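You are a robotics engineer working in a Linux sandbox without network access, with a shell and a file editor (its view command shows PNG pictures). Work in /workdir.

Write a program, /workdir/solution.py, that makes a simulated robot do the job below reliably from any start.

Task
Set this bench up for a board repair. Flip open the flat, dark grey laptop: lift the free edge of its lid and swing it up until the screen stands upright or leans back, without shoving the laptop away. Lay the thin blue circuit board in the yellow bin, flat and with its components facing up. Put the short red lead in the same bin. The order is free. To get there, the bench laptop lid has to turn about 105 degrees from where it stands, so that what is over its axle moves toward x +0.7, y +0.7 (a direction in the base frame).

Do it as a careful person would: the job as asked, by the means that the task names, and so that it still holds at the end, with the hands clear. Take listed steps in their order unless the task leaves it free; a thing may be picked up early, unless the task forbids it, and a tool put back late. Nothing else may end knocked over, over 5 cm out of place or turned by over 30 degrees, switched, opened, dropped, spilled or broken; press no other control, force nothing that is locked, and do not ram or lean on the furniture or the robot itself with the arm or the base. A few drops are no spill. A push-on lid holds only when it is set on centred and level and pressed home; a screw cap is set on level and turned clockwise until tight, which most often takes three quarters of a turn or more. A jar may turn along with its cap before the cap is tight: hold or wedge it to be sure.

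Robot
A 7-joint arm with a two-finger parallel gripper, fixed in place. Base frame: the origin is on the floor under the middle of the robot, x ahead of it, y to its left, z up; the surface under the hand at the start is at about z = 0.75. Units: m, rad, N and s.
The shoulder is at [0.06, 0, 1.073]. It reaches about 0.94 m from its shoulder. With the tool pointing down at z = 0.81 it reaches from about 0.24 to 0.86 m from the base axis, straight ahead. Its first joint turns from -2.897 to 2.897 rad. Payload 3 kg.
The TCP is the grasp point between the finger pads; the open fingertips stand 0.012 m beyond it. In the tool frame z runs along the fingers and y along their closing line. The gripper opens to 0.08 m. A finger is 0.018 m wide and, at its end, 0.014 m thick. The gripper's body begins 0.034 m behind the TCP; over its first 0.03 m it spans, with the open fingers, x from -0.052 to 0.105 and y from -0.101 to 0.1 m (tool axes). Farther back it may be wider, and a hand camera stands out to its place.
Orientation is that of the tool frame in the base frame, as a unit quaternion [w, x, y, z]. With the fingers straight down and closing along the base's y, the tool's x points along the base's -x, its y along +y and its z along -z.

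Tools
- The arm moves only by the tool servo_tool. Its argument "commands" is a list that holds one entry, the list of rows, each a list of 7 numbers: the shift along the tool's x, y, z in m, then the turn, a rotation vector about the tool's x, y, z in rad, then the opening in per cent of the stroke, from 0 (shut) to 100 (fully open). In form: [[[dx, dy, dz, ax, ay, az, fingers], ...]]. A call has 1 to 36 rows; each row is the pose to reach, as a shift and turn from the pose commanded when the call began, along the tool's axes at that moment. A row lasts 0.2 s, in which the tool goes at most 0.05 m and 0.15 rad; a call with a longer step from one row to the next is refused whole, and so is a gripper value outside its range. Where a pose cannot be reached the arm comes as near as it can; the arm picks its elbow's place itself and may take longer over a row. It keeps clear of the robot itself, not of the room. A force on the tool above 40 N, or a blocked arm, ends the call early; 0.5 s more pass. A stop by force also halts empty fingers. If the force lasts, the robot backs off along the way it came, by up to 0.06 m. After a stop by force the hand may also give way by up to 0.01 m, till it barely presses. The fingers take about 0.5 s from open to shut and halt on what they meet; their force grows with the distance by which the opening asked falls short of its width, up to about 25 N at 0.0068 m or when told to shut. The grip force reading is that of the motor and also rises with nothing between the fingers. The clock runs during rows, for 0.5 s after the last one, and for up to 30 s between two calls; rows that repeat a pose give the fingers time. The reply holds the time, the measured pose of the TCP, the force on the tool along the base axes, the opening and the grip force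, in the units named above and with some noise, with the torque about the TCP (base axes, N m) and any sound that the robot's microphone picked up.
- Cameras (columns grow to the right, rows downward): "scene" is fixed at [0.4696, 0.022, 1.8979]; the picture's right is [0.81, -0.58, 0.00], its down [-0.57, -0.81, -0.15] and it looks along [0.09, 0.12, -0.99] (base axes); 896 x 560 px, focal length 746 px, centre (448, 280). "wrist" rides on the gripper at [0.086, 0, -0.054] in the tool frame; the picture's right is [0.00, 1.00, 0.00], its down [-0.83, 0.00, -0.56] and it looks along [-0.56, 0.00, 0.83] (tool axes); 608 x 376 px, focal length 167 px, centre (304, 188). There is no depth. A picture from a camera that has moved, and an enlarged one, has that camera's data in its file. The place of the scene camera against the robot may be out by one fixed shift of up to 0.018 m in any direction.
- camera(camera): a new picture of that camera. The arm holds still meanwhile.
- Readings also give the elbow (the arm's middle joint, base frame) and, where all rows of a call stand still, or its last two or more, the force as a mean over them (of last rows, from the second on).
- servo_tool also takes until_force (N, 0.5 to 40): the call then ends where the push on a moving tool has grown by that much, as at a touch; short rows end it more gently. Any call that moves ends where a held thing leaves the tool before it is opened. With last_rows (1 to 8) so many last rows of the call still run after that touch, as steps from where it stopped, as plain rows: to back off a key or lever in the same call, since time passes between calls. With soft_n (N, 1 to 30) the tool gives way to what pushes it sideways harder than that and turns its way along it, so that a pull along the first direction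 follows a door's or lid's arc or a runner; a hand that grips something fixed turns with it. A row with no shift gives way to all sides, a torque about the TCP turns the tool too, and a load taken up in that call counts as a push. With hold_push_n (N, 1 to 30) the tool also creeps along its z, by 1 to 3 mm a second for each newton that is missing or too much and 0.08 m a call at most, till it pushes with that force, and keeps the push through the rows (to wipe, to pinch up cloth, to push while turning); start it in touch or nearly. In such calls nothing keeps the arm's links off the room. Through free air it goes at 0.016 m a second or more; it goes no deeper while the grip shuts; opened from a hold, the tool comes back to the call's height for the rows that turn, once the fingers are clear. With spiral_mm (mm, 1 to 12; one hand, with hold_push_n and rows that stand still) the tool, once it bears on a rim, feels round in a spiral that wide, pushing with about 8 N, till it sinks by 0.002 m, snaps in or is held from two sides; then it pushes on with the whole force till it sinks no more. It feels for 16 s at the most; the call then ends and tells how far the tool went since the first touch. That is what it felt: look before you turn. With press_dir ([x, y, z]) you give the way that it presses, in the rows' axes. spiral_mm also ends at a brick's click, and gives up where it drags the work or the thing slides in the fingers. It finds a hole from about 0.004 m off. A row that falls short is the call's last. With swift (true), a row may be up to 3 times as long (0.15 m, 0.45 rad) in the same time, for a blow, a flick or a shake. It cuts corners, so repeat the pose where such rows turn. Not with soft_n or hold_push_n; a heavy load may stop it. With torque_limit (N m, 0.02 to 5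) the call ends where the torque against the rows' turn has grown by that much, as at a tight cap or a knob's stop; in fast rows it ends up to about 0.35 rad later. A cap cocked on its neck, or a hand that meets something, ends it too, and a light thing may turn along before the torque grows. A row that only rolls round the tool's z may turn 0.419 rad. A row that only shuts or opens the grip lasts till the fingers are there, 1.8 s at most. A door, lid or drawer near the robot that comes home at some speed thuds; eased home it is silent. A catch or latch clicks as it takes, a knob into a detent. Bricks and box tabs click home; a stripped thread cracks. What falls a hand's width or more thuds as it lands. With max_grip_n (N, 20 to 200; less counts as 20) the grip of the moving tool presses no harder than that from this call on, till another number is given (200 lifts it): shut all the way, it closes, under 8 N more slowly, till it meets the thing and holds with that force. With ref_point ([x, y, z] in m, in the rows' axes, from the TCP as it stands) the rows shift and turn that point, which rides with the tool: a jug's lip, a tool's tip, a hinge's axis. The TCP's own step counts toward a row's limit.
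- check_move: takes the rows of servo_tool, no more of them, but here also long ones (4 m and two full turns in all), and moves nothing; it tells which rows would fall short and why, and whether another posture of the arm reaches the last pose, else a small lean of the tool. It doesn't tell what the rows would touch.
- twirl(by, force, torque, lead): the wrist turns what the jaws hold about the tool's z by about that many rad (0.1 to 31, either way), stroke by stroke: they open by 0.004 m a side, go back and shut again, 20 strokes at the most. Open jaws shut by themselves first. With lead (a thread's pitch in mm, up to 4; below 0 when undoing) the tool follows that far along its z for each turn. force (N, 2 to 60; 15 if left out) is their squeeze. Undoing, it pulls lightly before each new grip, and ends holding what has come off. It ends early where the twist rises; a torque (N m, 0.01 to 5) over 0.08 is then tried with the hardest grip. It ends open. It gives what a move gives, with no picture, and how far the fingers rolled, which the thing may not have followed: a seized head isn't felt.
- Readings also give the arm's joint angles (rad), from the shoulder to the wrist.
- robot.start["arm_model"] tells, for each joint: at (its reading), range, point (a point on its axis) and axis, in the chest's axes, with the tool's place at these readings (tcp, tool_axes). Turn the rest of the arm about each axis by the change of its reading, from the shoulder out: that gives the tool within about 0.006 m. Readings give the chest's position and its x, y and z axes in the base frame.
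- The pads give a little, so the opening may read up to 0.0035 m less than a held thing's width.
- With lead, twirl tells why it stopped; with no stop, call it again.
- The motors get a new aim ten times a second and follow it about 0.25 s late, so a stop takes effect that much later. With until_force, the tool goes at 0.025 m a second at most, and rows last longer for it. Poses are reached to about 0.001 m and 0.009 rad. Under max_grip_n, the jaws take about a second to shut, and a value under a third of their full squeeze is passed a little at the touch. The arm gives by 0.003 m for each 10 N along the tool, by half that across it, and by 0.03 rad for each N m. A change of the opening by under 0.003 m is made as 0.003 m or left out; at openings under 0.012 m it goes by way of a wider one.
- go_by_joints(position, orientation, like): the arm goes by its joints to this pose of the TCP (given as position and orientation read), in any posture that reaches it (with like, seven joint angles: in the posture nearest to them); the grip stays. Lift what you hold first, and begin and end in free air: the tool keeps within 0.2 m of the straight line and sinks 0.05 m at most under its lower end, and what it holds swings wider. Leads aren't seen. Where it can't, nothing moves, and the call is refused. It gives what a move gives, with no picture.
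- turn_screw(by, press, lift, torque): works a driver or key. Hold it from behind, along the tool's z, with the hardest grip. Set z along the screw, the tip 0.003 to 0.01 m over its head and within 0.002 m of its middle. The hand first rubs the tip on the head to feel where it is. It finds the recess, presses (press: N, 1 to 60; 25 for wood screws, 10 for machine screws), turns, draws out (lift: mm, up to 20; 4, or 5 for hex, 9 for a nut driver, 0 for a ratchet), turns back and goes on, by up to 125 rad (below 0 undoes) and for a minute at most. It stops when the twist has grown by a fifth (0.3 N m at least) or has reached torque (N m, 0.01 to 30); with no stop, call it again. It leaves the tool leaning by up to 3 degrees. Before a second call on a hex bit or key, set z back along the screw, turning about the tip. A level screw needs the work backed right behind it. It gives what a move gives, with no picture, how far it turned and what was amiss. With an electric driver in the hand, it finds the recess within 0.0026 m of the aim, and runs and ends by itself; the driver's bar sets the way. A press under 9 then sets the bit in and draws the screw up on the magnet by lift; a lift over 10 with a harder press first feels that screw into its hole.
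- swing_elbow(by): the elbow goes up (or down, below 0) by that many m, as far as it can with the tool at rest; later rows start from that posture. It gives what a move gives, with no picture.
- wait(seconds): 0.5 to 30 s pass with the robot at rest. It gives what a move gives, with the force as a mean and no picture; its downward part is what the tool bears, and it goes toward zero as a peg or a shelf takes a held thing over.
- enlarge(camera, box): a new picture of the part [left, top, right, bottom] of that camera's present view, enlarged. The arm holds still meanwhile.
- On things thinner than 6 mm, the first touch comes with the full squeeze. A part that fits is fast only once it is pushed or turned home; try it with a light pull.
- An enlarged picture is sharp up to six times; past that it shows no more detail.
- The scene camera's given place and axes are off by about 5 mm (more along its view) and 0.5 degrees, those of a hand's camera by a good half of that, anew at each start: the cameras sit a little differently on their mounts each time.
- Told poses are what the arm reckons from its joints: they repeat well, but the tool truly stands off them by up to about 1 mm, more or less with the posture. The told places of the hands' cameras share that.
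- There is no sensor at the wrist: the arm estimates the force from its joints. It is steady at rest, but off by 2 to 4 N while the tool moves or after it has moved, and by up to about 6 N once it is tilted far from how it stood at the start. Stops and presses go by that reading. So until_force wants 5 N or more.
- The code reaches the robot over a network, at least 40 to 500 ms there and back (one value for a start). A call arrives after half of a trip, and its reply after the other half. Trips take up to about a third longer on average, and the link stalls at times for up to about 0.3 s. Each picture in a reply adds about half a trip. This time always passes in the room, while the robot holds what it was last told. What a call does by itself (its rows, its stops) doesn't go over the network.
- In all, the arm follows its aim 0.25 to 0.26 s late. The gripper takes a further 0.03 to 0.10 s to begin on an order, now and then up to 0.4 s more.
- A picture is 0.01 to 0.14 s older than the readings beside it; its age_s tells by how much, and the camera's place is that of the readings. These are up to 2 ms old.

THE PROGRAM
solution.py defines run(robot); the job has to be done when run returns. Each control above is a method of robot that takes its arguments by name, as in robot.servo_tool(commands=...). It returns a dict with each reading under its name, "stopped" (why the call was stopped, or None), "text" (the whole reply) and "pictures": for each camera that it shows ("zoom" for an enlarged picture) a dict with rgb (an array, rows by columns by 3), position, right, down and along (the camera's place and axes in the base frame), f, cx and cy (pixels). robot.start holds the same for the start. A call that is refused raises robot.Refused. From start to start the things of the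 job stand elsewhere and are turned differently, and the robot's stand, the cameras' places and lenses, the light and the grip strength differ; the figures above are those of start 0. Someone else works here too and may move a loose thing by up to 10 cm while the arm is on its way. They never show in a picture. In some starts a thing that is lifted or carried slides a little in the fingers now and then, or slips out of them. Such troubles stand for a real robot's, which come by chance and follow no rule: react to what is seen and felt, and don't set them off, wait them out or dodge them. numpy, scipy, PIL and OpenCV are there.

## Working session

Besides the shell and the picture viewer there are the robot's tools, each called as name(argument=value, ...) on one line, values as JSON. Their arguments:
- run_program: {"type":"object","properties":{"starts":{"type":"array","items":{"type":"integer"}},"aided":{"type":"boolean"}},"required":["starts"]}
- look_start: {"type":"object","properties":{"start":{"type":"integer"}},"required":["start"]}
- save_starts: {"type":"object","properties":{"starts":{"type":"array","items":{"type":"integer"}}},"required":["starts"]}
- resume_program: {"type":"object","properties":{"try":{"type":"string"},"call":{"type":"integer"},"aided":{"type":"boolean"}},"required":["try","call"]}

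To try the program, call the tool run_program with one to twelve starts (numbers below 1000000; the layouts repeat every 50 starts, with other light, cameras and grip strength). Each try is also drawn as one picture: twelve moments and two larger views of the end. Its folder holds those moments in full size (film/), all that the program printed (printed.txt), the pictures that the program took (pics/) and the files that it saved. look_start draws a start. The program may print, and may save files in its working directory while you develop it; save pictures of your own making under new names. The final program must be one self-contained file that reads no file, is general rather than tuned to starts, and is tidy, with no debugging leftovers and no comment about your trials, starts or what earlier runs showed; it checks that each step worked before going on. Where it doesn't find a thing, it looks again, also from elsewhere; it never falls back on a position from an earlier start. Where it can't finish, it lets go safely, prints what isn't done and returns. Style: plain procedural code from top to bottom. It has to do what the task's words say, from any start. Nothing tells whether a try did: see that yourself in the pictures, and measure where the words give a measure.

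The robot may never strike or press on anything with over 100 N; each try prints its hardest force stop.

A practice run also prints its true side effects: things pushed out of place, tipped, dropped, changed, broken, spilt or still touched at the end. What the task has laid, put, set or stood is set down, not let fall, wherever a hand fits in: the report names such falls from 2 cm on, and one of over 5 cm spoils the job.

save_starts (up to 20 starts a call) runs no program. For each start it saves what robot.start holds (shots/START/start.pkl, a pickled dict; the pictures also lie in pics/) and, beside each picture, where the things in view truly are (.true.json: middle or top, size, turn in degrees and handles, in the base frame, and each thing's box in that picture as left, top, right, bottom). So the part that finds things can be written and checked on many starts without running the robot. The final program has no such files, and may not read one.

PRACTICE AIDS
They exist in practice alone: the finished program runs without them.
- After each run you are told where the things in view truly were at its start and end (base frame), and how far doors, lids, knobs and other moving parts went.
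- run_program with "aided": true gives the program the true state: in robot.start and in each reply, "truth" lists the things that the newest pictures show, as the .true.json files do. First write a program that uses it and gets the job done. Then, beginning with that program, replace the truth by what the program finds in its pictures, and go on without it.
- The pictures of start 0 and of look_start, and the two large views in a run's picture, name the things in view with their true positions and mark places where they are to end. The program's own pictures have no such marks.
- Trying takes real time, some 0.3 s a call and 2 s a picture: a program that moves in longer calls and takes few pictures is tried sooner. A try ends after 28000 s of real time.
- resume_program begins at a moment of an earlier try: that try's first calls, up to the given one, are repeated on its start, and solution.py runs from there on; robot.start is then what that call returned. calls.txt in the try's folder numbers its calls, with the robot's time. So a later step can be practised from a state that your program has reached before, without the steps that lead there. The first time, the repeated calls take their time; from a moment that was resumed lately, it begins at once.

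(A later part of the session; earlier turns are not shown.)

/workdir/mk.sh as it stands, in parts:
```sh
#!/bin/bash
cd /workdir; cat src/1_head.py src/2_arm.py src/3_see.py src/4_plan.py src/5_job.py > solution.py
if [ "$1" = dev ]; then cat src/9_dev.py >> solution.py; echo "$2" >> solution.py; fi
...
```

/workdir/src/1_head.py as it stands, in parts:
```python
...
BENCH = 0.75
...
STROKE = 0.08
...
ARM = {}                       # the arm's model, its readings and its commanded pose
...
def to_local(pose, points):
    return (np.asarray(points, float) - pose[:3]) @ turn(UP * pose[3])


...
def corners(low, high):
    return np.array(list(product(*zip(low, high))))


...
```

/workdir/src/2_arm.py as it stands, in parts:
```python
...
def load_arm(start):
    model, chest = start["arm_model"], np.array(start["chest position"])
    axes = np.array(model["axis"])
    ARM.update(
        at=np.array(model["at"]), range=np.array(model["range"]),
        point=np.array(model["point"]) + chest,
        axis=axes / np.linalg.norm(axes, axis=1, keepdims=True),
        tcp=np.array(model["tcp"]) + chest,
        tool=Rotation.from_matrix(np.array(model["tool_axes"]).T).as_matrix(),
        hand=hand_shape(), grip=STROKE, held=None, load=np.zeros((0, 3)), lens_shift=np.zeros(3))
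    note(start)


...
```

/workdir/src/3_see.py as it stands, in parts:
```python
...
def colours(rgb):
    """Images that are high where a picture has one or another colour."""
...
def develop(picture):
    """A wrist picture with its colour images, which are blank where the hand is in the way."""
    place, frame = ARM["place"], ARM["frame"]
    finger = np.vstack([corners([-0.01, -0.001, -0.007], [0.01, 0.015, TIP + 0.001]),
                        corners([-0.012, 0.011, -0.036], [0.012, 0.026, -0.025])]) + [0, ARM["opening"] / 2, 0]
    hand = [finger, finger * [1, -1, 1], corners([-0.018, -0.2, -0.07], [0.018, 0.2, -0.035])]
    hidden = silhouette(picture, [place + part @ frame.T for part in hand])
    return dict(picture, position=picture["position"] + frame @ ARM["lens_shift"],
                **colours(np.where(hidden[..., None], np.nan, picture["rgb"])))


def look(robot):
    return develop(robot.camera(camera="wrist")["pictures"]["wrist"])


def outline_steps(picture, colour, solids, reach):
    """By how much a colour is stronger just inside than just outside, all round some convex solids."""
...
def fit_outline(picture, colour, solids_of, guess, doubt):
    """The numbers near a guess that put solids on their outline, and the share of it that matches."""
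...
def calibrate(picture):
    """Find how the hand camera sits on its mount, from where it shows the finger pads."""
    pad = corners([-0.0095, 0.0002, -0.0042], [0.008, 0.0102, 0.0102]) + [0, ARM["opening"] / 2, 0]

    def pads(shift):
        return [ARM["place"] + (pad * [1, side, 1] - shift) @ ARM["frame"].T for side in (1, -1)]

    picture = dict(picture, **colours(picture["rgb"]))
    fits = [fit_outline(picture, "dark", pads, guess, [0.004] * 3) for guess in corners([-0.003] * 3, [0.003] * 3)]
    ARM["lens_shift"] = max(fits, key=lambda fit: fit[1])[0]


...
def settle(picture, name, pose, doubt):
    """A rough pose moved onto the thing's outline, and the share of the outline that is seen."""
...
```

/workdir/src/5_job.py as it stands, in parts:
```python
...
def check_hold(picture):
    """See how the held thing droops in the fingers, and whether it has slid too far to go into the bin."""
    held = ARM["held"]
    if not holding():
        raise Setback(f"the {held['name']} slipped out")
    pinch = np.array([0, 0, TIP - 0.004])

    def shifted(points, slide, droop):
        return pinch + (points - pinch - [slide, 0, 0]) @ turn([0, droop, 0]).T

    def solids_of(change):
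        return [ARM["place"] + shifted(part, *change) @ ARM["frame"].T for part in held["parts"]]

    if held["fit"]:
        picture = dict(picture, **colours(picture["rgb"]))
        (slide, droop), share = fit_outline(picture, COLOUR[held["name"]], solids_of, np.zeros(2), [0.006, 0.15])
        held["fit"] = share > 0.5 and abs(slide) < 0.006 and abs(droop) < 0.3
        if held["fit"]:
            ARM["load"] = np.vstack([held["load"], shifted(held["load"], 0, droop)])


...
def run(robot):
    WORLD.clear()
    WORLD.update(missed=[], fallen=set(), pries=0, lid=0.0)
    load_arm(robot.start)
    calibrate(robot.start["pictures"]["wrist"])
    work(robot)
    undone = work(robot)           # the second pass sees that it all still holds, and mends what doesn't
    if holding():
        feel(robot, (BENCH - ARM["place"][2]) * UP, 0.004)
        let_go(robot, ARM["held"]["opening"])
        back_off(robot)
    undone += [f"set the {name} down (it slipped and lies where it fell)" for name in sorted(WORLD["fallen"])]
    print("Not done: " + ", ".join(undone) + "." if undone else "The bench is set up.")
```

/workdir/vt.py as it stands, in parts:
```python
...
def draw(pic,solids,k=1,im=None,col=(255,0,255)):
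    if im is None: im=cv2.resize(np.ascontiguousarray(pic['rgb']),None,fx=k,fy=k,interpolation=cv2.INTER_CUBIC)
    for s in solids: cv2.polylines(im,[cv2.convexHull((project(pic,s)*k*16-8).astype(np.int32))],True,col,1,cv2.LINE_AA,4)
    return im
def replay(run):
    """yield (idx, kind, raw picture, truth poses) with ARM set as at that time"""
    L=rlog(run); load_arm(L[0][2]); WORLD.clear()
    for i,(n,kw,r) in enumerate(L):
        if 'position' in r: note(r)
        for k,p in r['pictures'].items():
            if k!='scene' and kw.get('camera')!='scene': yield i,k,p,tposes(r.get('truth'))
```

```bash
cd /workdir && grep -n "#" runs/018_start63/trace.txt | cut -c1-260 | head -70; python3 st.py 018_start55 018_start102 018_start57
```

```text
1:   # calibrate [ 0.0048 -0.0067 -0.0006] 0.66 (0.3s)
3:   # locate bin True err 0.5 2.3 0.2 share 0.99 z=0.44 (1.1s)
6:   # locate bin True err -0.5 1.0 1.0 share 0.99 z=0.30 (1.0s)
7:   # locate laptop True err -5.2 0.2 0.4 share 0.95 z=0.30 (0.2s)
8:   # locate board True err -4.9 -0.3 1.1 share 0.77 z=0.30 (0.3s)
9:   # locate lead True err 0.7 -3.3 1.1 share 0.93 z=0.30 (0.7s)
10:   # find_clutter edge [0.4391 0.1934 0.75   0.7981] [(array([ 0.168, -0.788]), array([ 0.36 , -0.472])), (array([0.368, 0.384]), array([0.496, 0.5  ])), (array([0.416, 0.584]), array([0.496, 0.748]))] (0.0s)
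13:   # locate bin False  share 0.64 z=0.22 (1.2s)
14:   # locate board True err -3.2 -0.1 0.5 share 0.79 z=0.22 (0.3s)
15:   # plan_grasp board {'place': array([0.5092, 0.1285, 0.7642]), 'opening': np.float64(0.022), 'fit': True} [-0.0018 -0.0697 -0.9976] (0.0s)
19:   # locate board True err -1.7 -2.6 1.0 share 0.75 z=0.08 (0.2s)
20:   # plan_grasp board {'place': array([0.512 , 0.1297, 0.7642]), 'opening': np.float64(0.022), 'fit': True} [-0.0012 -0.0697 -0.9976] (0.0s)
23:   # locate board True err -1.8 -2.8 0.9 share 0.76 z=0.08 (0.2s)
26:   # SETBACK the board is not where it was seen
31:   # locate bin False  share 0.63 z=0.22 (1.0s)
32:   # locate board True err -2.9 0.0 -0.4 share 0.82 z=0.22 (0.3s)
33:   # plan_grasp board {'place': array([0.5662, 0.1699, 0.7642]), 'opening': np.float64(0.022), 'fit': True} [-0.0017 -0.0697 -0.9976] (0.0s)
37:   # locate board True err -2.2 -3.0 0.9 share 0.77 z=0.08 (0.3s)
38:   # plan_grasp board {'place': array([0.5699, 0.1698, 0.7642]), 'opening': np.float64(0.022), 'fit': True} [-0.0001 -0.0698 -0.9976] (0.0s)
41:   # locate board True err -2.1 -3.1 0.8 share 0.75 z=0.08 (0.2s)
50:   # check_hold ok False fit (array([-0.0003,  0.0001]), np.float64(0.39669421487603307)) load centre [-0.0319 -0.028   0.0112] true [-0.0337 -0.0292  0.0071] tilt 0 (0.0s)
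59:   # locate bin True err 0.3 5.7 2.5 share 0.94 z=0.22 (1.0s)
60:   # locate board True err -2.4 0.6 -0.2 share 0.79 z=0.22 (0.3s)
61:   # plan_grasp board {'place': array([0.5393, 0.1637, 0.7642]), 'opening': np.float64(0.022), 'fit': True} [-0.0003 -0.0698 -0.9976] (0.0s)
65:   # locate board True err -1.3 -2.3 0.3 share 0.77 z=0.08 (0.2s)
66:   # plan_grasp board {'place': array([0.5425, 0.1645, 0.7642]), 'opening': np.float64(0.022), 'fit': True} [ 0.0004 -0.0698 -0.9976] (0.0s)
69:   # locate board True err -1.3 -2.3 0.3 share 0.75 z=0.08 (0.2s)
78:   # check_hold ok False fit (array([-0.0003,  0.0011]), np.float64(0.371900826446281)) load centre [-0.0319 -0.028   0.0112] true [-0.0337 -0.0286  0.0071] tilt 0 (0.0s)
87:   # locate bin True err 0.1 5.4 2.3 share 0.92 z=0.22 (1.0s)
88:   # locate board True err -2.9 0.3 -0.0 share 0.79 z=0.22 (0.3s)
89:   # plan_grasp board {'place': array([0.5393, 0.1666, 0.7642]), 'opening': np.float64(0.022), 'fit': True} [ 0.0012 -0.0697 -0.9976] (0.0s)
93:   # locate board True err -1.3 -2.7 0.4 share 0.76 z=0.08 (0.3s)
94:   # plan_grasp board {'place': array([0.5425, 0.1681, 0.7642]), 'opening': np.float64(0.022), 'fit': True} [ 0.0017 -0.0697 -0.9976] (0.0s)
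97:   # locate board True err -1.7 -2.9 0.6 share 0.78 z=0.08 (0.2s)
106:   # check_hold ok False fit (array([-0.0008,  0.0026]), np.float64(0.371900826446281)) load centre [-0.0319 -0.028   0.0112] true [-0.0336 -0.0283  0.007 ] tilt 0 (0.1s)
115:   # locate bin True err -0.1 5.1 2.2 share 0.93 z=0.22 (1.2s)
116:   # locate board True err -3.6 -0.1 -0.4 share 0.79 z=0.22 (0.3s)
117:   # plan_grasp board {'place': array([0.54  , 0.1646, 0.7642]), 'opening': np.float64(0.022), 'fit': True} [ 0.0019 -0.0697 -0.9976] (0.0s)
121:   # locate board True err -1.8 -3.0 -0.1 share 0.76 z=0.08 (0.3s)
122:   # plan_grasp board {'place': array([0.5432, 0.1664, 0.7642]), 'opening': np.float64(0.022), 'fit': True} [ 0.0024 -0.0697 -0.9976] (0.0s)
125:   # locate board True err -1.9 -3.4 -0.0 share 0.75 z=0.08 (0.3s)
134:   # check_hold ok False fit (array([-0.0005, -0.0024]), np.float64(0.4214876033057851)) load centre [-0.0319 -0.028   0.0112] true [-0.0338 -0.0287  0.0077] tilt 0 (0.1s)
143:   # locate bin True err 0.5 -1.9 -2.0 share 0.92 z=0.22 (1.1s)
144:   # locate board True err -2.9 1.0 -0.7 share 0.79 z=0.22 (0.3s)
145:   # plan_grasp board {'place': array([0.5374, 0.1659, 0.7642]), 'opening': np.float64(0.022), 'fit': True} [ 0.0028 -0.0697 -0.9976] (0.0s)
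149:   # locate board True err -1.7 -2.6 0.3 share 0.78 z=0.08 (0.2s)
150:   # plan_grasp board {'place': array([0.5415, 0.1669, 0.7642]), 'opening': np.float64(0.022), 'fit': True} [ 0.004  -0.0696 -0.9976] (0.0s)
153:   # locate board True err -1.6 -2.3 -0.0 share 0.77 z=0.08 (0.3s)
162:   # check_hold ok False fit (array([-0.0007,  0.001 ]), np.float64(0.38016528925619836)) load centre [-0.0319 -0.028   0.0112] true [-0.034  -0.0291  0.0076] tilt 0 (0.1s)
171:   # locate bin True err 0.4 5.7 2.1 share 0.92 z=0.22 (1.1s)
172:   # locate board True err -2.7 0.4 0.2 share 0.79 z=0.22 (0.3s)
173:   # plan_grasp board {'place': array([0.5425, 0.1598, 0.7642]), 'opening': np.float64(0.022), 'fit': True} [ 0.0039 -0.0696 -0.9976] (0.0s)
177:   # locate board True err -1.5 -3.0 0.7 share 0.78 z=0.08 (0.2s)
178:   # plan_grasp board {'place': array([0.5462, 0.1609, 0.7642]), 'opening': np.float64(0.022), 'fit': True} [ 0.0046 -0.0696 -0.9976] (0.0s)
181:   # locate board True err -1.6 -2.9 0.9 share 0.78 z=0.08 (0.2s)
190:   # check_hold ok False fit (array([0.0001, 0.0058]), np.float64(0.371900826446281)) load centre [-0.0319 -0.028   0.0112] true [-0.034  -0.0284  0.0067] tilt 0 (0.0s)
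199:   # locate bin True err 0.6 5.3 2.2 share 0.93 z=0.22 (1.0s)
200:   # locate board True err -2.8 0.4 -1.1 share 0.79 z=0.22 (0.3s)
201:   # plan_grasp board {'place': array([0.5431, 0.1654, 0.7642]), 'opening': np.float64(0.022), 'fit': True} [ 0.0047 -0.0696 -0.9976] (0.0s)
205:   # locate board True err -2.1 -3.1 -0.1 share 0.77 z=0.08 (0.2s)
206:   # plan_grasp board {'place': array([0.547 , 0.1659, 0.7642]), 'opening': np.float64(0.022), 'fit': True} [ 0.006  -0.0695 -0.9976] (0.0s)
209:   # locate board True err -1.3 -3.2 -0.0 share 0.78 z=0.08 (0.2s)
218:   # check_hold ok False fit (array([0.0004, 0.0027]), np.float64(0.38016528925619836)) load centre [-0.0319 -0.028   0.0112] true [-0.0341 -0.029   0.0069] tilt 0 (0.0s)
227:   # locate bin True err 0.1 5.7 2.2 share 0.93 z=0.22 (1.0s)
228:   # locate board True err -3.3 0.6 0.2 share 0.79 z=0.22 (0.3s)
229:   # plan_grasp board {'place': array([0.5386, 0.1643, 0.7642]), 'opening': np.float64(0.022), 'fit': True} [ 0.0063 -0.0695 -0.9976] (0.0s)
233:   # locate board True err -2.3 -3.0 0.5 share 0.77 z=0.08 (0.2s)
234:   # plan_grasp board {'place': array([0.5423, 0.1655, 0.7642]), 'opening': np.float64(0.022), 'fit': True} [ 0.0067 -0.0694 -0.9976] (0.0s)
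237:   # locate board True err -2.0 -2.9 0.8 share 0.77 z=0.08 (0.2s)
246:   # check_hold ok False fit (array([-0.0008,  0.0049]), np.float64(0.38016528925619836)) load centre [-0.0319 -0.028   0.0112] true [-0.0332 -0.0285  0.0074] tilt 0 (0.0s)
018_start55 23 # SETBACK the bin was not where it had been seen
018_start55 53 # SETBACK the bin was not where it had been seen
018_start102 20 # SETBACK the bin was not where it had been seen
018_start102 24 # SETBACK the bin was not where it had been seen
018_start102 74 # SETBACK the bin was not where it had been seen
018_start57 22 # SETBACK the bin was not where it had been seen
018_start57 53 # SETBACK the bin was not where it had been seen
('lid', 'crack', 'True', '') 3 low [(0.94, '018_start55:77'), (0.98, '018_start102:98')] hi 0.99 | worst [(1.6, '018_start55:77'), (-0.94, '018_start55:77'), (3.2, '018_start55:77')]
('lid', 'open', 'True', '') 15 low [(0.88, '018_start55:91'), (0.89, '018_start55:111')] hi 0.99 | worst [(1.4, '018_start55:91'), (-0.01, '018_start102:105'), (9.8, '018_start55:84')]
('lid', 'shut', 'True', '') 3 low [(0.98, '018_start55:67'), (0.99, '018_start102:88')] hi 1.0 | worst [(2.6, '018_start55:67'), (-0.98, '018_start55:67'), (1.8, '018_start57:68')]
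('locate', 'bin', 'False', 'hi') 2 low [(0.53, '018_start102:5'), (0.71, '018_start55:5')] hi 0.71 | worst [(0, '018_start55:5'), (0, '018_start55:5'), (0, '018_start55:5')]
('locate', 'bin', 'True', 'hi') 27 low [(0.89, '018_start102:20'), (0.9, '018_start102:24')] hi 0.99 | worst [(4.9, '018_start102:1'), (5.0, '018_start55:1'), (1.3, '018_start57:108')]
('locate', 'board', 'True', 'hi') 12 low [(0.77, '018_start55:3'), (0.79, '018_start57:5')] hi 0.99 | worst [(3.0, '018_start55:35'), (3.3, '018_start55:3'), (1.0, '018_start102:128')]
('locate', 'board', 'True', 'lo') 4 low [(0.79, '018_start57:8'), (0.81, '018_start55:8')] hi 0.83 | worst [(1.0, '018_start55:10'), (0.7, '018_start55:10'), (0.3, '018_start55:10')]
('locate', 'laptop', 'True', 'hi') 3 low [(0.93, '018_start55:3'), (0.96, '018_start102:3')] hi 0.99 | worst [(2.1, '018_start102:3'), (11.5, '018_start55:3'), (0.3, '018_start102:3')]
('locate', 'lead', 'True', 'hi') 13 low [(0.91, '018_start55:65'), (0.92, '018_start102:38')] hi 0.95 | worst [(7.1, '018_start55:3'), (2.5, '018_start102:3'), (0.8, '018_start55:109')]
('locate', 'lead', 'True', 'lo') 4 low [(0.8, '018_start102:62'), (0.8, '018_start57:40')] hi 0.88 | worst [(2.1, '018_start57:40'), (1.1, '018_start55:40'), (0.6, '018_start102:42')]
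```

View /workdir/runs/018_start63/film.png

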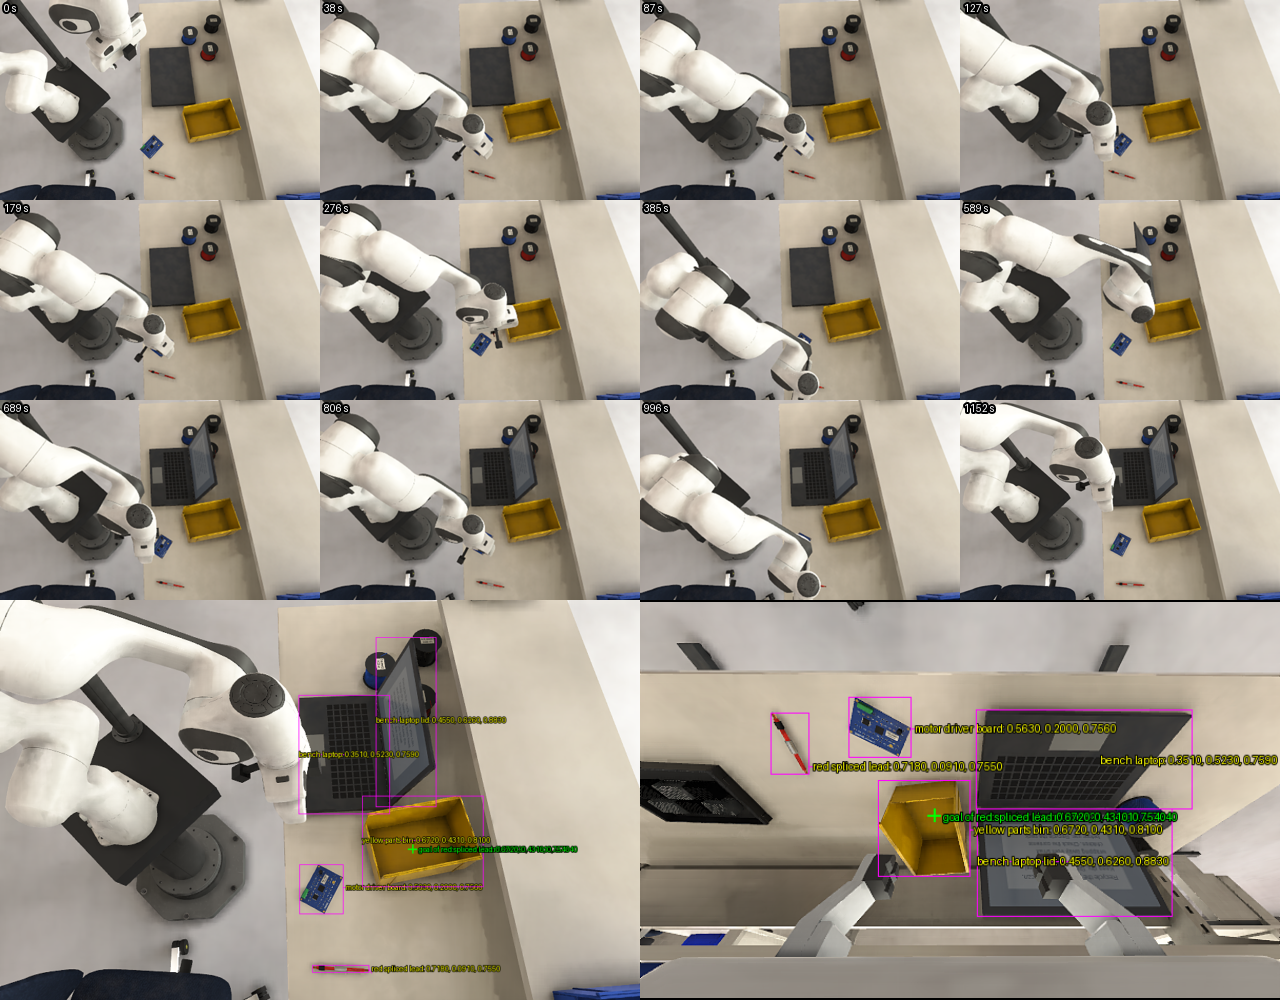

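```bash
cd /workdir && grep -h "# calibrate" runs/01*/trace.txt | awk '{print}' | paste - <(grep -l "# calibrate" runs/01*/trace.txt | cut -d/ -f2) | sort -k7 | cut -c1-100; cat tools.py; cat > t19.py <<'E'
from vt import *
out=[]
for i,k,p,W in replay('018_start63'):
    if i==0:
        calibrate(p); print(ARM['lens_shift'],{k:v for k,v in p.items() if k!='rgb' and k!='png'})
        pad = corners([-0.0095, 0.0002, -0.0042], [0.008, 0.0102, 0.0102]) + [0, ARM["opening"] / 2, 0]
        im=draw(p,[ARM["place"] + (pad * [1, side, 1]) @ ARM["frame"].T for side in (1, -1)],2,col=(0,255,0))
        im=draw(p,[ARM["place"] + (pad * [1, side, 1]-ARM['lens_shift']) @ ARM["frame"].T for side in (1, -1)],2,im)
        out.append(im)
    if ARM['opening']<0.012 and len(out)<2: out.append(draw(p,[],2))
from PIL import Image
Image.fromarray(np.vstack(out)).save('pics/cal63.png')
E
python3 t19.py
```

```text
   # calibrate [0.0036 0.     0.0004] 0.94 (0.3s)	012_start15
   # calibrate [-0.0004 -0.0057  0.0028] 0.96 (0.3s)	015_start14
   # calibrate [-0.0005  0.0016  0.0004] 0.93 (0.4s)	010_start7
   # calibrate [-0.0005  0.0016  0.0004] 0.93 (0.4s)	011_start7
   # calibrate [0.0036 0.     0.0004] 0.94 (0.4s)	016_start15
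   # calibrate [-0.0017 -0.0014 -0.0007] 0.84 (0.4s)	017_start60
   # calibrate [ 0.0048 -0.0067 -0.0006] 0.66 (0.3s)	018_start63
   # calibrate [ 0.0007 -0.0025  0.0002] 0.76 (0.3s)	014_start12
   # calibrate [ 0.002   0.0023 -0.0014] 0.77 (0.4s)	011_start3
   # calibrate [ 0.002   0.0023 -0.0014] 0.77 (0.4s)	016_start3
   # calibrate [ 0.0037  0.0004 -0.0047] 0.79 (0.3s)	014_start6
   # calibrate [ 0.0037  0.0004 -0.0047] 0.79 (0.4s)	011_start6
   # calibrate [ 0.0037  0.0004 -0.0047] 0.79 (0.4s)	013_start6
   # calibrate [-0.0018 -0.0002 -0.002 ] 0.80 (0.3s)	015_start13
   # calibrate [ 0.0032 -0.0016 -0.0067] 0.80 (0.4s)	012_start8
   # calibrate [ 0.0004 -0.0023  0.0001] 0.80 (0.4s)	015_start18
   # calibrate [ 0.0011 -0.0013  0.0041] 0.80 (0.4s)	018_start102
   # calibrate [ 0.0032 -0.0016 -0.0067] 0.80 (0.5s)	016_start8
   # calibrate [ 0.0011 -0.0013  0.0041] 0.80 (0.5s)	017_start102
   # calibrate [ 0.0033  0.001  -0.0058] 0.83 (0.4s)	015_start53
   # calibrate [-0.0015  0.0004  0.001 ] 0.85 (0.3s)	010_start2
   # calibrate [-0.0015  0.0004  0.001 ] 0.85 (0.3s)	011_start2
   # calibrate [-0.0003 -0.0001  0.    ] 0.85 (0.4s)	015_start19
   # calibrate [ 0.004  -0.0013 -0.0014] 0.87 (0.3s)	018_start57
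   # calibrate [ 0.0005 -0.0003  0.0014] 0.87 (0.4s)	011_start4
   # calibrate [ 0.0005 -0.0003  0.0014] 0.87 (0.4s)	013_start4
   # calibrate [ 0.0005 -0.0003  0.0014] 0.87 (0.4s)	014_start4
   # calibrate [ 0.004  -0.0013 -0.0014] 0.87 (0.4s)	017_start57
   # calibrate [ 0.0033 -0.0007 -0.0015] 0.88 (0.3s)	015_start16
   # calibrate [ 0.001   0.0009 -0.0029] 0.90 (0.4s)	014_start10
   # calibrate [ 0.0035  0.0023 -0.0066] 0.91 (0.3s)	015_start17
   # calibrate [ 0.0031  0.0011 -0.0017] 0.92 (0.3s)	014_start9
   # calibrate [ 0.0039 -0.0034  0.0008] 0.92 (0.3s)	015_start52
   # calibrate [ 0.0031  0.0011 -0.0022] 0.93 (0.3s)	011_start5
   # calibrate [ 0.0031  0.0011 -0.0022] 0.93 (0.3s)	013_start5
   # calibrate [ 0.0006 -0.0039  0.0072] 0.93 (0.3s)	018_start55
   # calibrate [ 0.0006 -0.0039  0.0072] 0.93 (0.4s)	017_start55
   # calibrate [ 0.006  -0.003  -0.0042] 0.94 (0.3s)	015_start50
   # calibrate [ 0.0019 -0.0002 -0.0005] 0.98 (0.4s)	010_start0
   # calibrate [ 0.0019 -0.0002 -0.0005] 0.98 (0.4s)	011_start0
   # calibrate [ 0.0019 -0.0002 -0.0005] 0.98 (0.4s)	016_start0
   # calibrate [ 0.003  -0.0007 -0.0005] 0.99 (0.4s)	011_start1
   # calibrate [ 0.0012  0.0025 -0.002 ] 0.78 (0.3s)	012_start11
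   # calibrate [ 0.0012  0.0025 -0.002 ] 0.78 (0.4s)	013_start11
   # calibrate [ 0.0012  0.0025 -0.002 ] 0.78 (0.4s)	014_start11
import pickle, json, numpy as np, cv2
def load(s):
    d=pickle.load(open(f'shots/{s}/start.pkl','rb'))
    T={}
    for c in ('wrist','scene'):
        for t in json.load(open(f'shots/{s}/pics/000_{c}.true.json'))['things']:
            T[t['name']]=t
    return d,T
def sheet(ims,cols,path,scale=1.0,labels=None):
    out=[]
    for i,im in enumerate(ims):
        im=cv2.resize(np.ascontiguousarray(im),None,fx=scale,fy=scale,interpolation=cv2.INTER_AREA)
        if labels: cv2.putText(im,str(labels[i]),(5,20),0,0.7,(255,0,255),2)
        out.append(im)
    h=max(o.shape[0] for o in out); w=max(o.shape[1] for o in out)
    rows=(len(out)+cols-1)//cols
    S=np.zeros((rows*h,cols*w,3),np.uint8)
    for i,o in enumerate(out):
        S[(i//cols)*h:(i//cols)*h+o.shape[0],(i%cols)*w:(i%cols)*w+o.shape[1]]=o
    cv2.imwrite(path,S[:,:,::-1])
def proj(pic,P):
    d=np.array(P,float)-pic['position']; z=d@pic['along']
    return np.stack([pic['cx']+pic['f']*(d@pic['right'])/z, pic['cy']+pic['f']*(d@pic['down'])/z],-1)
def ray(pic,x,y):
    d=np.array(pic['along'])+(x-pic['cx'])/pic['f']*np.array(pic['right'])+(y-pic['cy'])/pic['f']*np.array(pic['down']); return d/np.linalg.norm(d)
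def onz(pic,x,y,z):
    d=ray(pic,x,y); return pic['position']+d*(z-pic['position'][2])/d[2]
def tri(obs):
    A=np.zeros((3,3));b=np.zeros(3)
    for pic,x,y in obs:
        d=ray(pic,x,y);M=np.eye(3)-np.outer(d,d);A+=M;b+=M@pic['position']
    P=np.linalg.solve(A,b)
    return P,[np.round(proj(pic,P)-[x,y],1) for pic,x,y in obs]
def crop(im,box,k):
    x0,y0,x1,y1=box; o=cv2.resize(np.ascontiguousarray(im[y0:y1,x0:x1]),None,fx=k,fy=k,interpolation=cv2.INTER_CUBIC)
    st=20
    for x in range(-(-x0//st)*st,x1,st):
        cv2.line(o,(int((x-x0)*k),0),(int((x-x0)*k),8),(255,0,0),1); cv2.putText(o,str(x),(int((x-x0)*k)-10,20),0,0.35,(255,0,0),1)
        for y in range(-(-y0//st)*st,y1,st): cv2.circle(o,(int((x-x0)*k),int((y-y0)*k)),1,(255,0,0),-1)
    for y in range(-(-y0//st)*st,y1,st): cv2.putText(o,str(y),(2,int((y-y0)*k)+4),0,0.35,(255,0,0),1)
    return o
np.set_printoptions(precision=4,suppress=True,linewidth=160)
def ortho(pic,o,e1,e2,r1,r2,res):
    a=np.arange(r1[0],r1[1],res); b=np.arange(r2[0],r2[1],res)
    P=o+a[:,None,None]*e1+b[None,:,None]*e2
    xy=proj(pic,P).astype(np.float32)-0.5
    xy[((P-pic['position'])@pic['along'])<0.01]=-10
    return cv2.remap(pic['rgb'],xy[...,0],xy[...,1],cv2.INTER_LINEAR)
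def lapframe(T):
    lid=T['bench laptop lid']; c=np.array(lid['centre']); u=np.array(lid['pivot'])-c; u[2]=0
    a=round(np.arctan2(u[1],u[0])/(np.pi/4))*np.pi/4; u=np.array([np.cos(a),np.sin(a),0]); c[2]=0.75
    return c,u,np.array([-u[1],u[0],0])
def rpic(path):
    p={k:(np.array(v) if isinstance(v,list) else v) for k,v in json.load(open(path[:-4]+'.json')).items()}; p['rgb']=np.ascontiguousarray(cv2.imread(path)[:,:,::-1]); return p
def rlog(run):
    L=pickle.load(open(f'runs/{run}/log.pkl','rb'))
    for n,kw,r in L:
        for p in r['pictures'].values():
            if 'png' in p: p['rgb']=cv2.imdecode(p.pop('png'),1)
    return L
def pics(run):
    return [(i,list(r['pictures'].values())[-1],r.get('truth')) for i,(n,kw,r) in enumerate(rlog(run)) if r['pictures']]
[ 0.0048 -0.0067 -0.0006] {'position': array([0.2426, 0.2764, 1.2474]), 'right': array([0.0016, 1.    , 0.0012]), 'down': array([ 0.827 , -0.002 ,  0.5622]), 'along': array([ 0.5622,  0.    , -0.827 ]), 'f': 166.6, 'cx': 304.0, 'cy': 188.0, 'age_s': 0.042}
```

View /workdir/pics/cal63.png

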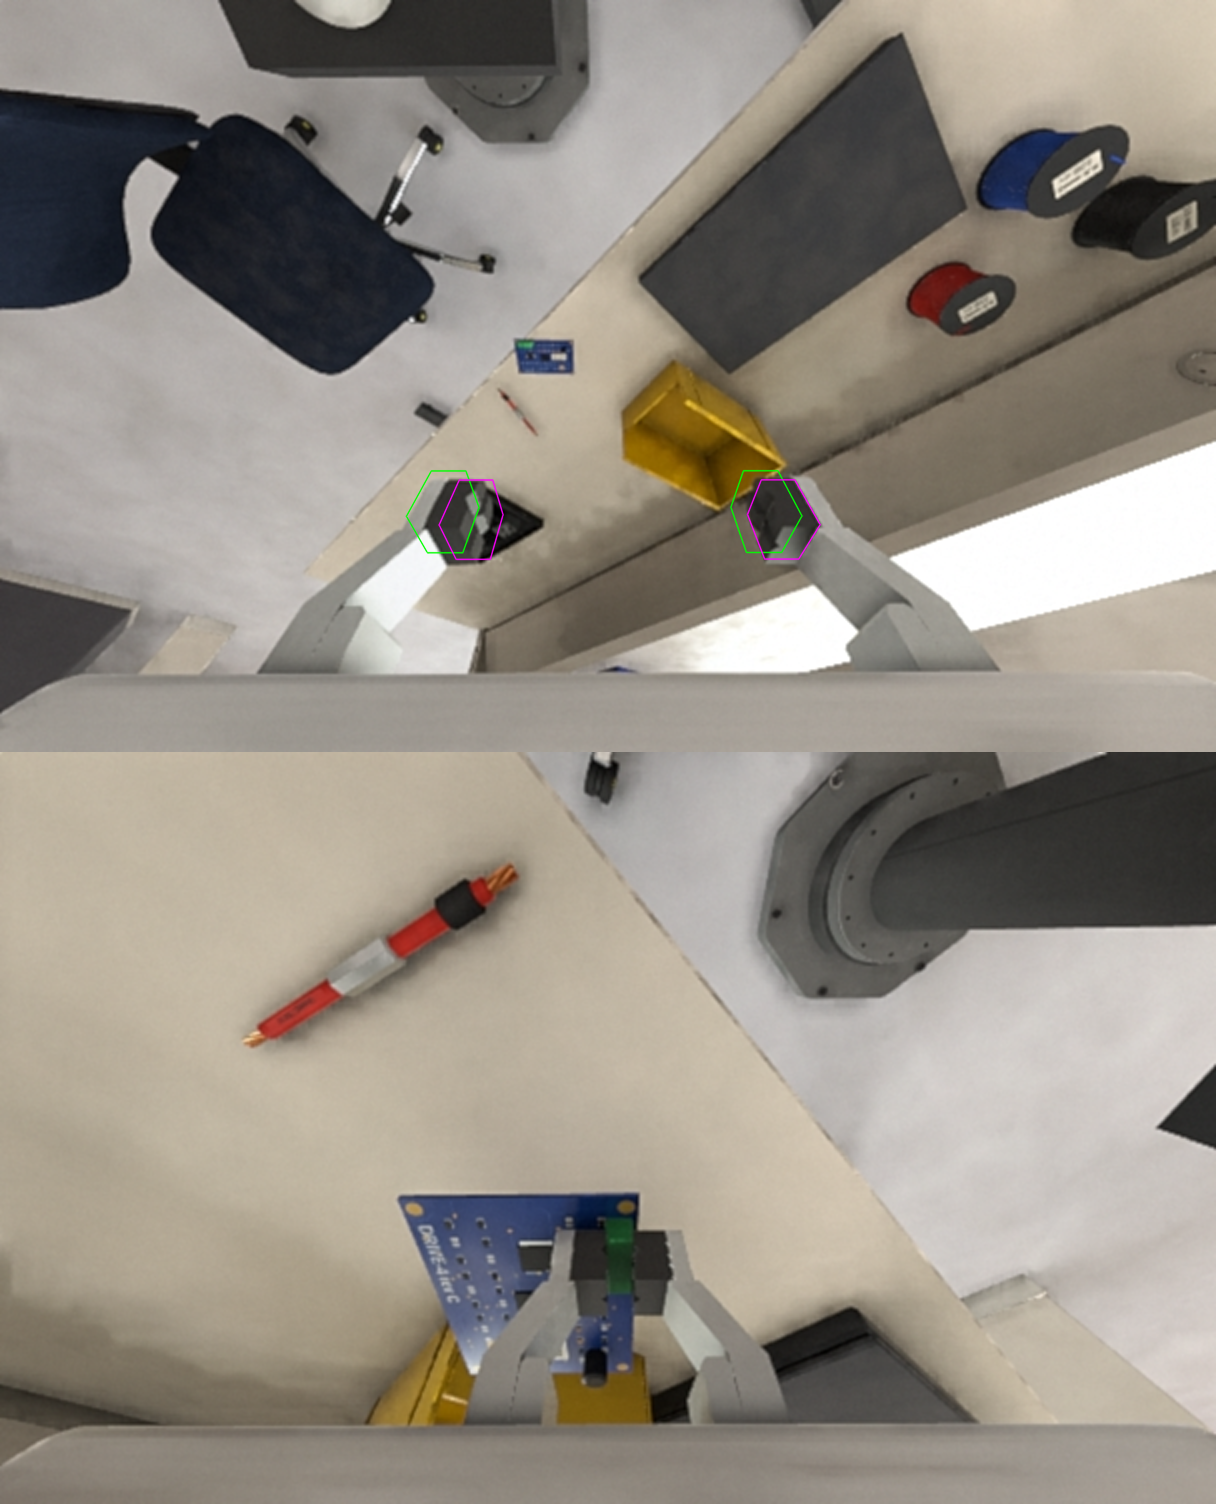

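```bash
cd /workdir; cat > t20.py <<'E'
from vt import *
import glob,sys
seen=set()
runs=[]
for f in sorted(glob.glob('runs/01[1-9]*/log.pkl'),reverse=True):
    r=f.split('/')[1]; s=r.split('start')[1]
    if s in seen or r[:3] in('013','016'): continue
    seen.add(s); runs.append(r)
for run in runs[int(sys.argv[1])::2]:
    mx=0; S=[]; low=None
    for i,k,p,W in replay(run):
        if ARM['opening']>0.078 and len(S)<9:
            mx=np.maximum(mx,p['rgb']); q=dict(p,rgb=mx); 
            pad = corners([-0.0095, 0.0002, -0.0042], [0.008, 0.0102, 0.0102]) + [0, STROKE / 2, 0]
            pads=lambda shift: [ARM["place"] + (pad * [1, side, 1] - shift) @ ARM["frame"].T for side in (1, -1)]
            q=dict(q,**colours(mx))
            fits = [fit_outline(q, "dark", pads, guess, [0.004] * 3) for guess in corners([-0.003] * 3, [0.003] * 3)]
            b=max(fits,key=lambda f:f[1]); S.append(np.r_[b[0],b[1]])
        if low is None and ARM['place'][2]<BENCH+0.04 and 'board' in W: low=(p,W,dict(ARM))
        if len(S)>=9 and low: break
    p,W,A=low; ARM.update(A); E=[]
    for s in S:
        ARM['lens_shift']=s[:3]; pose,sh=settle(develop(p),'board',W['board'],0.004); E.append(to_local(W['board'],pose[:3])[:2]*1000)
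    print(run,' | '.join(f"{np.round(S[j][:3]*1000,1).tolist()} {S[j][3]:.2f} e{np.round(E[j],1).tolist()}" for j in (0,3,len(S)-1)),flush=True)
E
(python3 t20.py 0 > /tmp/a.txt & python3 t20.py 1 > /tmp/b.txt; wait); cat /tmp/a.txt /tmp/b.txt
```

```text
018_start63 [4.9, -6.7, -0.6] 0.65 e[0.3, 2.5] | [2.8, -4.6, 0.9] 0.86 e[0.7, -0.3] | [2.1, -4.8, 0.6] 0.87 e[1.7, -0.7]
018_start55 [0.7, -3.9, 7.1] 0.93 e[1.2, -0.3] | [0.7, -3.7, 7.2] 0.92 e[1.1, -0.1] | [0.7, -3.6, 6.9] 0.91 e[1.2, -0.2]
017_start60 [-1.8, -1.4, -0.6] 0.84 e[0.7, -0.8] | [-1.7, -1.5, -0.9] 0.90 e[0.9, -1.2] | [-1.8, -1.5, -0.8] 0.92 e[0.9, -1.0]
015_start52 [4.0, -3.4, 0.7] 0.92 e[-0.1, 0.2] | [3.6, -3.4, 0.7] 0.94 e[0.3, 0.2] | [3.9, -3.4, 0.5] 0.94 e[0.1, -0.3]
015_start19 [-0.3, -0.1, 0.0] 0.85 e[0.5, -0.1] | [-0.2, 0.2, 0.3] 0.90 e[0.6, -0.4] | [0.4, 0.1, 0.0] 0.93 e[1.2, -0.3]
015_start17 [3.5, 2.3, -6.6] 0.91 e[1.1, 0.7] | [3.7, 2.6, -6.6] 0.92 e[1.0, 1.0] | [4.0, 3.0, -6.7] 0.92 e[0.7, 1.4]
015_start14 [-0.4, -5.7, 2.8] 0.96 e[-0.1, -0.6] | [-0.5, -5.9, 2.6] 0.92 e[0.1, -0.9] | [-0.7, -5.5, 2.6] 0.92 e[0.2, -0.4]
014_start9 [3.1, 1.1, -1.7] 0.92 e[0.9, 0.2] | [3.0, 1.3, -1.7] 0.99 e[0.8, -0.1] | [3.3, 1.3, -2.3] 1.00 e[1.0, -0.2]
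014_start4 [0.5, -0.3, 1.4] 0.87 e[0.0, 0.8] | [0.2, -0.0, 0.9] 0.93 e[0.6, 1.0] | [0.6, 0.1, 0.9] 0.92 e[0.3, 1.0]
014_start11 [1.3, 2.5, -2.0] 0.78 e[0.1, 1.5] | [0.9, 2.5, -2.2] 0.91 e[0.6, 1.4] | [1.3, 2.7, -2.1] 0.91 e[0.2, 1.6]
012_start8 [3.2, -1.6, -6.7] 0.80 e[0.1, -0.2] | [2.9, -1.5, -7.0] 0.86 e[-0.5, -0.3] | [4.0, -1.2, -7.0] 0.95 e[0.6, -0.5]
011_start7 [-0.4, 1.6, 0.4] 0.93 e[-0.1, -0.2] | [-0.4, 1.9, 0.3] 0.93 e[-0.1, -0.6] | [0.5, 1.5, 0.0] 0.98 e[0.5, -0.2]
011_start3 [2.1, 2.3, -1.5] 0.77 e[0.5, -0.6] | [2.0, 2.7, -1.5] 0.88 e[0.7, -0.3] | [2.5, 2.6, -1.5] 0.96 e[0.1, -0.4]
011_start1 [2.9, -0.7, -0.5] 0.99 e[0.7, -0.4] | [2.9, -0.7, -0.6] 0.97 e[0.8, -0.4] | [3.5, -0.4, -1.2] 0.98 e[0.7, -0.1]
018_start57 [4.0, -1.3, -1.4] 0.87 e[0.6, -0.4] | [4.4, -1.3, -1.3] 0.91 e[0.2, -0.3] | [4.1, -1.3, -1.7] 0.92 e[0.8, -0.6]
018_start102 [1.1, -1.3, 4.1] 0.80 e[0.4, -0.2] | [1.2, -1.8, 4.5] 0.86 e[0.0, -0.4] | [1.5, -1.2, 4.0] 0.85 e[0.2, -0.1]
015_start53 [3.3, 1.0, -5.8] 0.83 e[1.0, -0.6] | [3.7, 0.8, -5.5] 0.93 e[0.4, -0.7] | [3.0, 1.3, -5.8] 0.93 e[1.2, -0.3]
015_start50 [6.2, -3.0, -4.3] 0.94 e[1.5, -0.4] | [6.6, -3.3, -4.1] 0.94 e[0.9, -0.6] | [6.6, -3.0, -4.3] 0.94 e[1.0, -0.3]
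015_start18 [0.4, -2.3, 0.1] 0.80 e[1.5, 0.4] | [-0.1, -2.4, 0.2] 0.98 e[1.7, 0.3] | [0.3, -1.8, 0.3] 0.98 e[1.4, 1.0]
015_start16 [3.3, -0.7, -1.5] 0.88 e[0.5, -0.4] | [3.5, -0.6, -1.3] 0.92 e[0.6, -0.5] | [3.3, -0.6, -1.4] 0.93 e[0.5, -0.6]
015_start13 [-1.8, -0.2, -2.0] 0.80 e[0.1, -1.0] | [-2.3, -0.2, -2.3] 0.81 e[0.8, -1.0] | [-2.0, -0.1, -2.0] 0.89 e[0.3, -0.9]
014_start6 [3.8, 0.5, -4.8] 0.79 e[-0.0, 0.3] | [4.0, 0.3, -4.6] 0.84 e[0.2, 0.6] | [4.0, 0.3, -4.4] 0.87 e[0.2, 0.7]
014_start12 [0.8, -2.5, 0.1] 0.76 e[-0.2, 0.4] | [0.8, -2.6, 0.4] 0.84 e[-0.2, 0.7] | [0.8, -2.3, -0.3] 0.87 e[-0.3, 0.1]
014_start10 [1.0, 0.9, -2.9] 0.90 e[0.7, -1.4] | [1.1, 1.1, -3.3] 0.95 e[1.0, -1.2] | [1.3, 1.0, -3.3] 0.96 e[0.7, -1.4]
012_start15 [3.7, 0.0, 0.4] 0.94 e[-0.1, 1.3] | [3.9, 0.4, -0.0] 0.94 e[0.1, 1.6] | [4.2, 0.2, -0.6] 0.98 e[0.4, 1.3]
011_start5 [3.2, 1.1, -2.3] 0.93 e[-1.0, -0.7] | [2.9, 1.1, -2.2] 1.00 e[-1.2, -0.8] | [3.5, 1.1, -2.6] 0.98 e[-1.0, -0.8]
011_start2 [-1.5, 0.4, 1.0] 0.85 e[0.4, -0.2] | [-1.3, 1.3, 2.0] 0.90 e[-0.5, 0.9] | [-1.5, 0.5, 0.2] 0.97 e[1.0, -0.3]
011_start0 [2.0, -0.1, -0.5] 0.98 e[-0.5, 0.6] | [2.1, -0.2, -0.2] 0.99 e[-0.8, 0.6] | [1.8, -0.6, -0.5] 0.98 e[-0.3, 0.1]
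```

```bash
cd /workdir && python3 - <<'E'
def sub(f,a,b):
    s=open(f).read(); assert s.count(a)==1,(f,a,s.count(a)); open(f,'w').write(s.replace(a,b))
sub('src/3_see.py','''def look(robot):
    return develop(robot.camera(camera="wrist")["pictures"]["wrist"])


''','')
sub('src/3_see.py','''    """Find how the hand camera sits on its mount, from where it shows the finger pads."""
    pad = corners([-0.0095, 0.0002, -0.0042], [0.008, 0.0102, 0.0102]) + [0, ARM["opening"] / 2, 0]
''','''    """Find how the hand camera sits on its mount, from where it shows the open fingers' pads.

    In the brightest values of several pictures the pads stay dark, while dark things behind them fade.
    """
    pad = corners([-0.0095, 0.0002, -0.0042], [0.008, 0.0102, 0.0102]) + [0, STROKE / 2, 0]
''')
sub('src/3_see.py','''    picture = dict(picture, **colours(picture["rgb"]))
    fits = [fit_outline(picture, "dark", pads, guess, [0.004] * 3) for guess in corners([-0.003] * 3, [0.003] * 3)]
    ARM["lens_shift"] = max(fits, key=lambda fit: fit[1])[0]
''','''    ARM["views"].append(picture["rgb"])
    picture = dict(picture, **colours(np.max(ARM["views"], 0)))
    fits = [fit_outline(picture, "dark", pads, guess, [0.004] * 3) for guess in corners([-0.003] * 3, [0.003] * 3)]
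    ARM["lens_shift"] = max(fits, key=lambda fit: fit[1])[0]


def look(robot):
    picture = robot.camera(camera="wrist")["pictures"]["wrist"]
    if len(ARM["views"]) < 6 and ARM["opening"] > STROKE - 0.001:
        calibrate(picture)
    return develop(picture)
''')
sub('src/2_arm.py','''load=np.zeros((0, 3)), lens_shift=np.zeros(3))''','''load=np.zeros((0, 3)), views=[], lens_shift=np.zeros(3))''')
sub('src/5_job.py','''    calibrate(robot.start["pictures"]["wrist"])
''','')
E
grep -H "check_hold" runs/01[4578]*/trace.txt | grep -v start63 | sed -e 's/runs.//; s/.trace.txt://; s/# check_hold//; s/np.float64//; s/array//; s/load centre//' | awk '{$1=$1};1' | sed -E 's/\((0\.[0-9][0-9])[0-9]+\)/\1/' | cut -c1-150 | awk '{print}' | sort -t, -k2 | head -30; grep "check_hold" runs/018_start63/trace.txt | tail -3 | cut -c1-200
```

```text
014_start11 ok False fit None [-0.0331 0. 0.0244] true [-0.0465 -0.001 0.0273] tilt 46 (0.0s)
014_start12 ok False fit None [0.03 0.028 0.0155] true [0.0301 0.0287 0.0115] tilt 0 (0.0s)
014_start4 ok False fit None [-0.002 -0. 0.0085] true [-0.0028 -0.0005 0.0085] tilt 0 (0.0s)
014_start6 ok False fit None [ 0.0468 -0. 0.0197] true [ 0.0514 -0.0005 0.0174] tilt 4 (0.0s)
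014_start6 ok False fit None [0.0338 0.028 0.0062] true [0.0339 0.0282 0.0042] tilt 4 (0.0s)
014_start9 ok False fit None [-0.0423 -0. 0.0283] true [-0.0411 -0.0007 0.0277] tilt 0 (0.0s)
014_start9 ok False fit None [0.03 0.028 0.0155] true [0.0275 0.0287 0.0108] tilt 0 (0.0s)
015_start16 ok False fit None [-0.0036 0. 0.0088] true [-0.0036 0.0009 0.0065] tilt 3 (0.0s)
015_start16 ok False fit None [-0.0289 0.031 0.0114] true [-0.0282 0.0301 0.0059] tilt 0 (0.0s)
015_start16 ok False fit None [0.03 0.028 0.0155] true [0.0306 0.0279 0.0118] tilt 0 (0.0s)
015_start17 ok False fit None [0.0338 0.028 0.0062] true [0.0322 0.0285 0.0026] tilt 0 (0.0s)
015_start19 ok False fit None [ 0.0194 -0. 0.009 ] true [0.0202 0.0007 0.0096] tilt 0 (0.0s)
015_start19 ok False fit None [0.0338 0.028 0.0062] true [0.0321 0.0289 0.003 ] tilt 0 (0.0s)
015_start50 ok False fit None [0.0124 0. 0.0186] true [ 0.0123 -0.0006 0.0193] tilt 1 (0.0s)
015_start52 ok False fit None [-0.0069 -0. 0.0071] true [-0.011 0.0001 0.0034] tilt 2 (0.0s)
015_start53 ok False fit None [-0.0297 -0. 0.0286] true [-0.0287 0.0017 0.0295] tilt 0 (0.0s)
017_start102 ok False fit None [-0.0069 0. 0.0071] true [-0.0073 -0.0005 0.007 ] tilt 4 (0.0s)
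018_start102 ok False fit None [-0.0069 0. 0.0071] true [-0.0066 -0. 0.0071] tilt 1 (0.0s)
017_start60 ok True fit (([ 0.0016, -0.0003]), 0.74) [-0.0404 0. 0.0048] true [-0.0399 0.0001 0.0054] tilt 10 (0.1s)
018_start55 ok True fit (([-0.0013, -0.0004]), 0.69) [-0.0319 -0.028 0.0112] true [-0.0313 -0.0288 0.0076] tilt 0 (0.1s)
018_start57 ok True fit (([-0.0006, -0.0012]), 0.75) [-0.0319 -0.028 0.0112] true [-0.0318 -0.0293 0.0074] tilt 13 (0.0s)
014_start12 ok True fit (([-0.0018, -0.0014]), 0.76) [-0.0319 -0.028 0.0112] true [-0.0314 -0.0284 0.0076] tilt 12 (0.0s)
014_start4 ok True fit (([-0.0006, -0.0017]), 0.71) [-0.0404 -0. 0.0048] true [-0.0398 0.0006 0.0058] tilt 0 (0.1s)
015_start52 ok True fit (([ 0.0009, -0.0022]), 0.76) [-0.0319 -0.028 0.0112] true [-0.0328 -0.0294 0.0072] tilt 10 (0.0s)
014_start11 ok True fit (([ 0.0011, -0.0025]), 0.70) [-0.0404 -0. 0.0048] true [-0.0411 -0.0007 0.0043] tilt 45 (0.1s)
015_start14 ok True fit (([ 0.0005, -0.0025]), 0.71) [-0.0404 0. 0.0048] true [-0.0399 -0.0001 0.0052] tilt 0 (0.1s)
015_start14 ok True fit (([-0.0036, -0.0029]), 0.74) [-0.0319 -0.028 0.0112] true [-0.0305 -0.029 0.0083] tilt 12 (0.0s)
014_start4 ok True fit (([-0.0024, -0.0033]), 0.75) [-0.0319 -0.028 0.0112] true [-0.0316 -0.0288 0.007 ] tilt 12 (0.0s)
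015_start18 ok True fit (([ 0.0017, -0.0033]), 0.79) [-0.0319 -0.028 0.0112] true [-0.0336 -0.0284 0.0079] tilt 12 (0.0s)
015_start17 ok True fit (([-0.0012, -0.0035]), 0.69) [-0.0319 -0.028 0.0112] true [-0.0326 -0.0295 0.0079] tilt 12 (0.0s)
   # check_hold ok True fit (array([0.0048, 0.0024]), np.float64(0.5975103734439834)) load centre [-0.0404  0.      0.0048] true [-0.0421  0.0006  0.0045] tilt 1 (0.1s)
   # check_hold ok False fit (array([ 0.0039, -0.0077]), np.float64(0.44813278008298757)) load centre [-0.0404  0.      0.0048] true [-0.0407  0.0003  0.0047] tilt 11 (0.1s)
   # check_hold ok False fit (array([0.0043, 0.0044]), np.float64(0.4605809128630705)) load centre [-0.0404  0.      0.0048] true [-0.0418  0.0001  0.0043] tilt 0 (0.1s)
```

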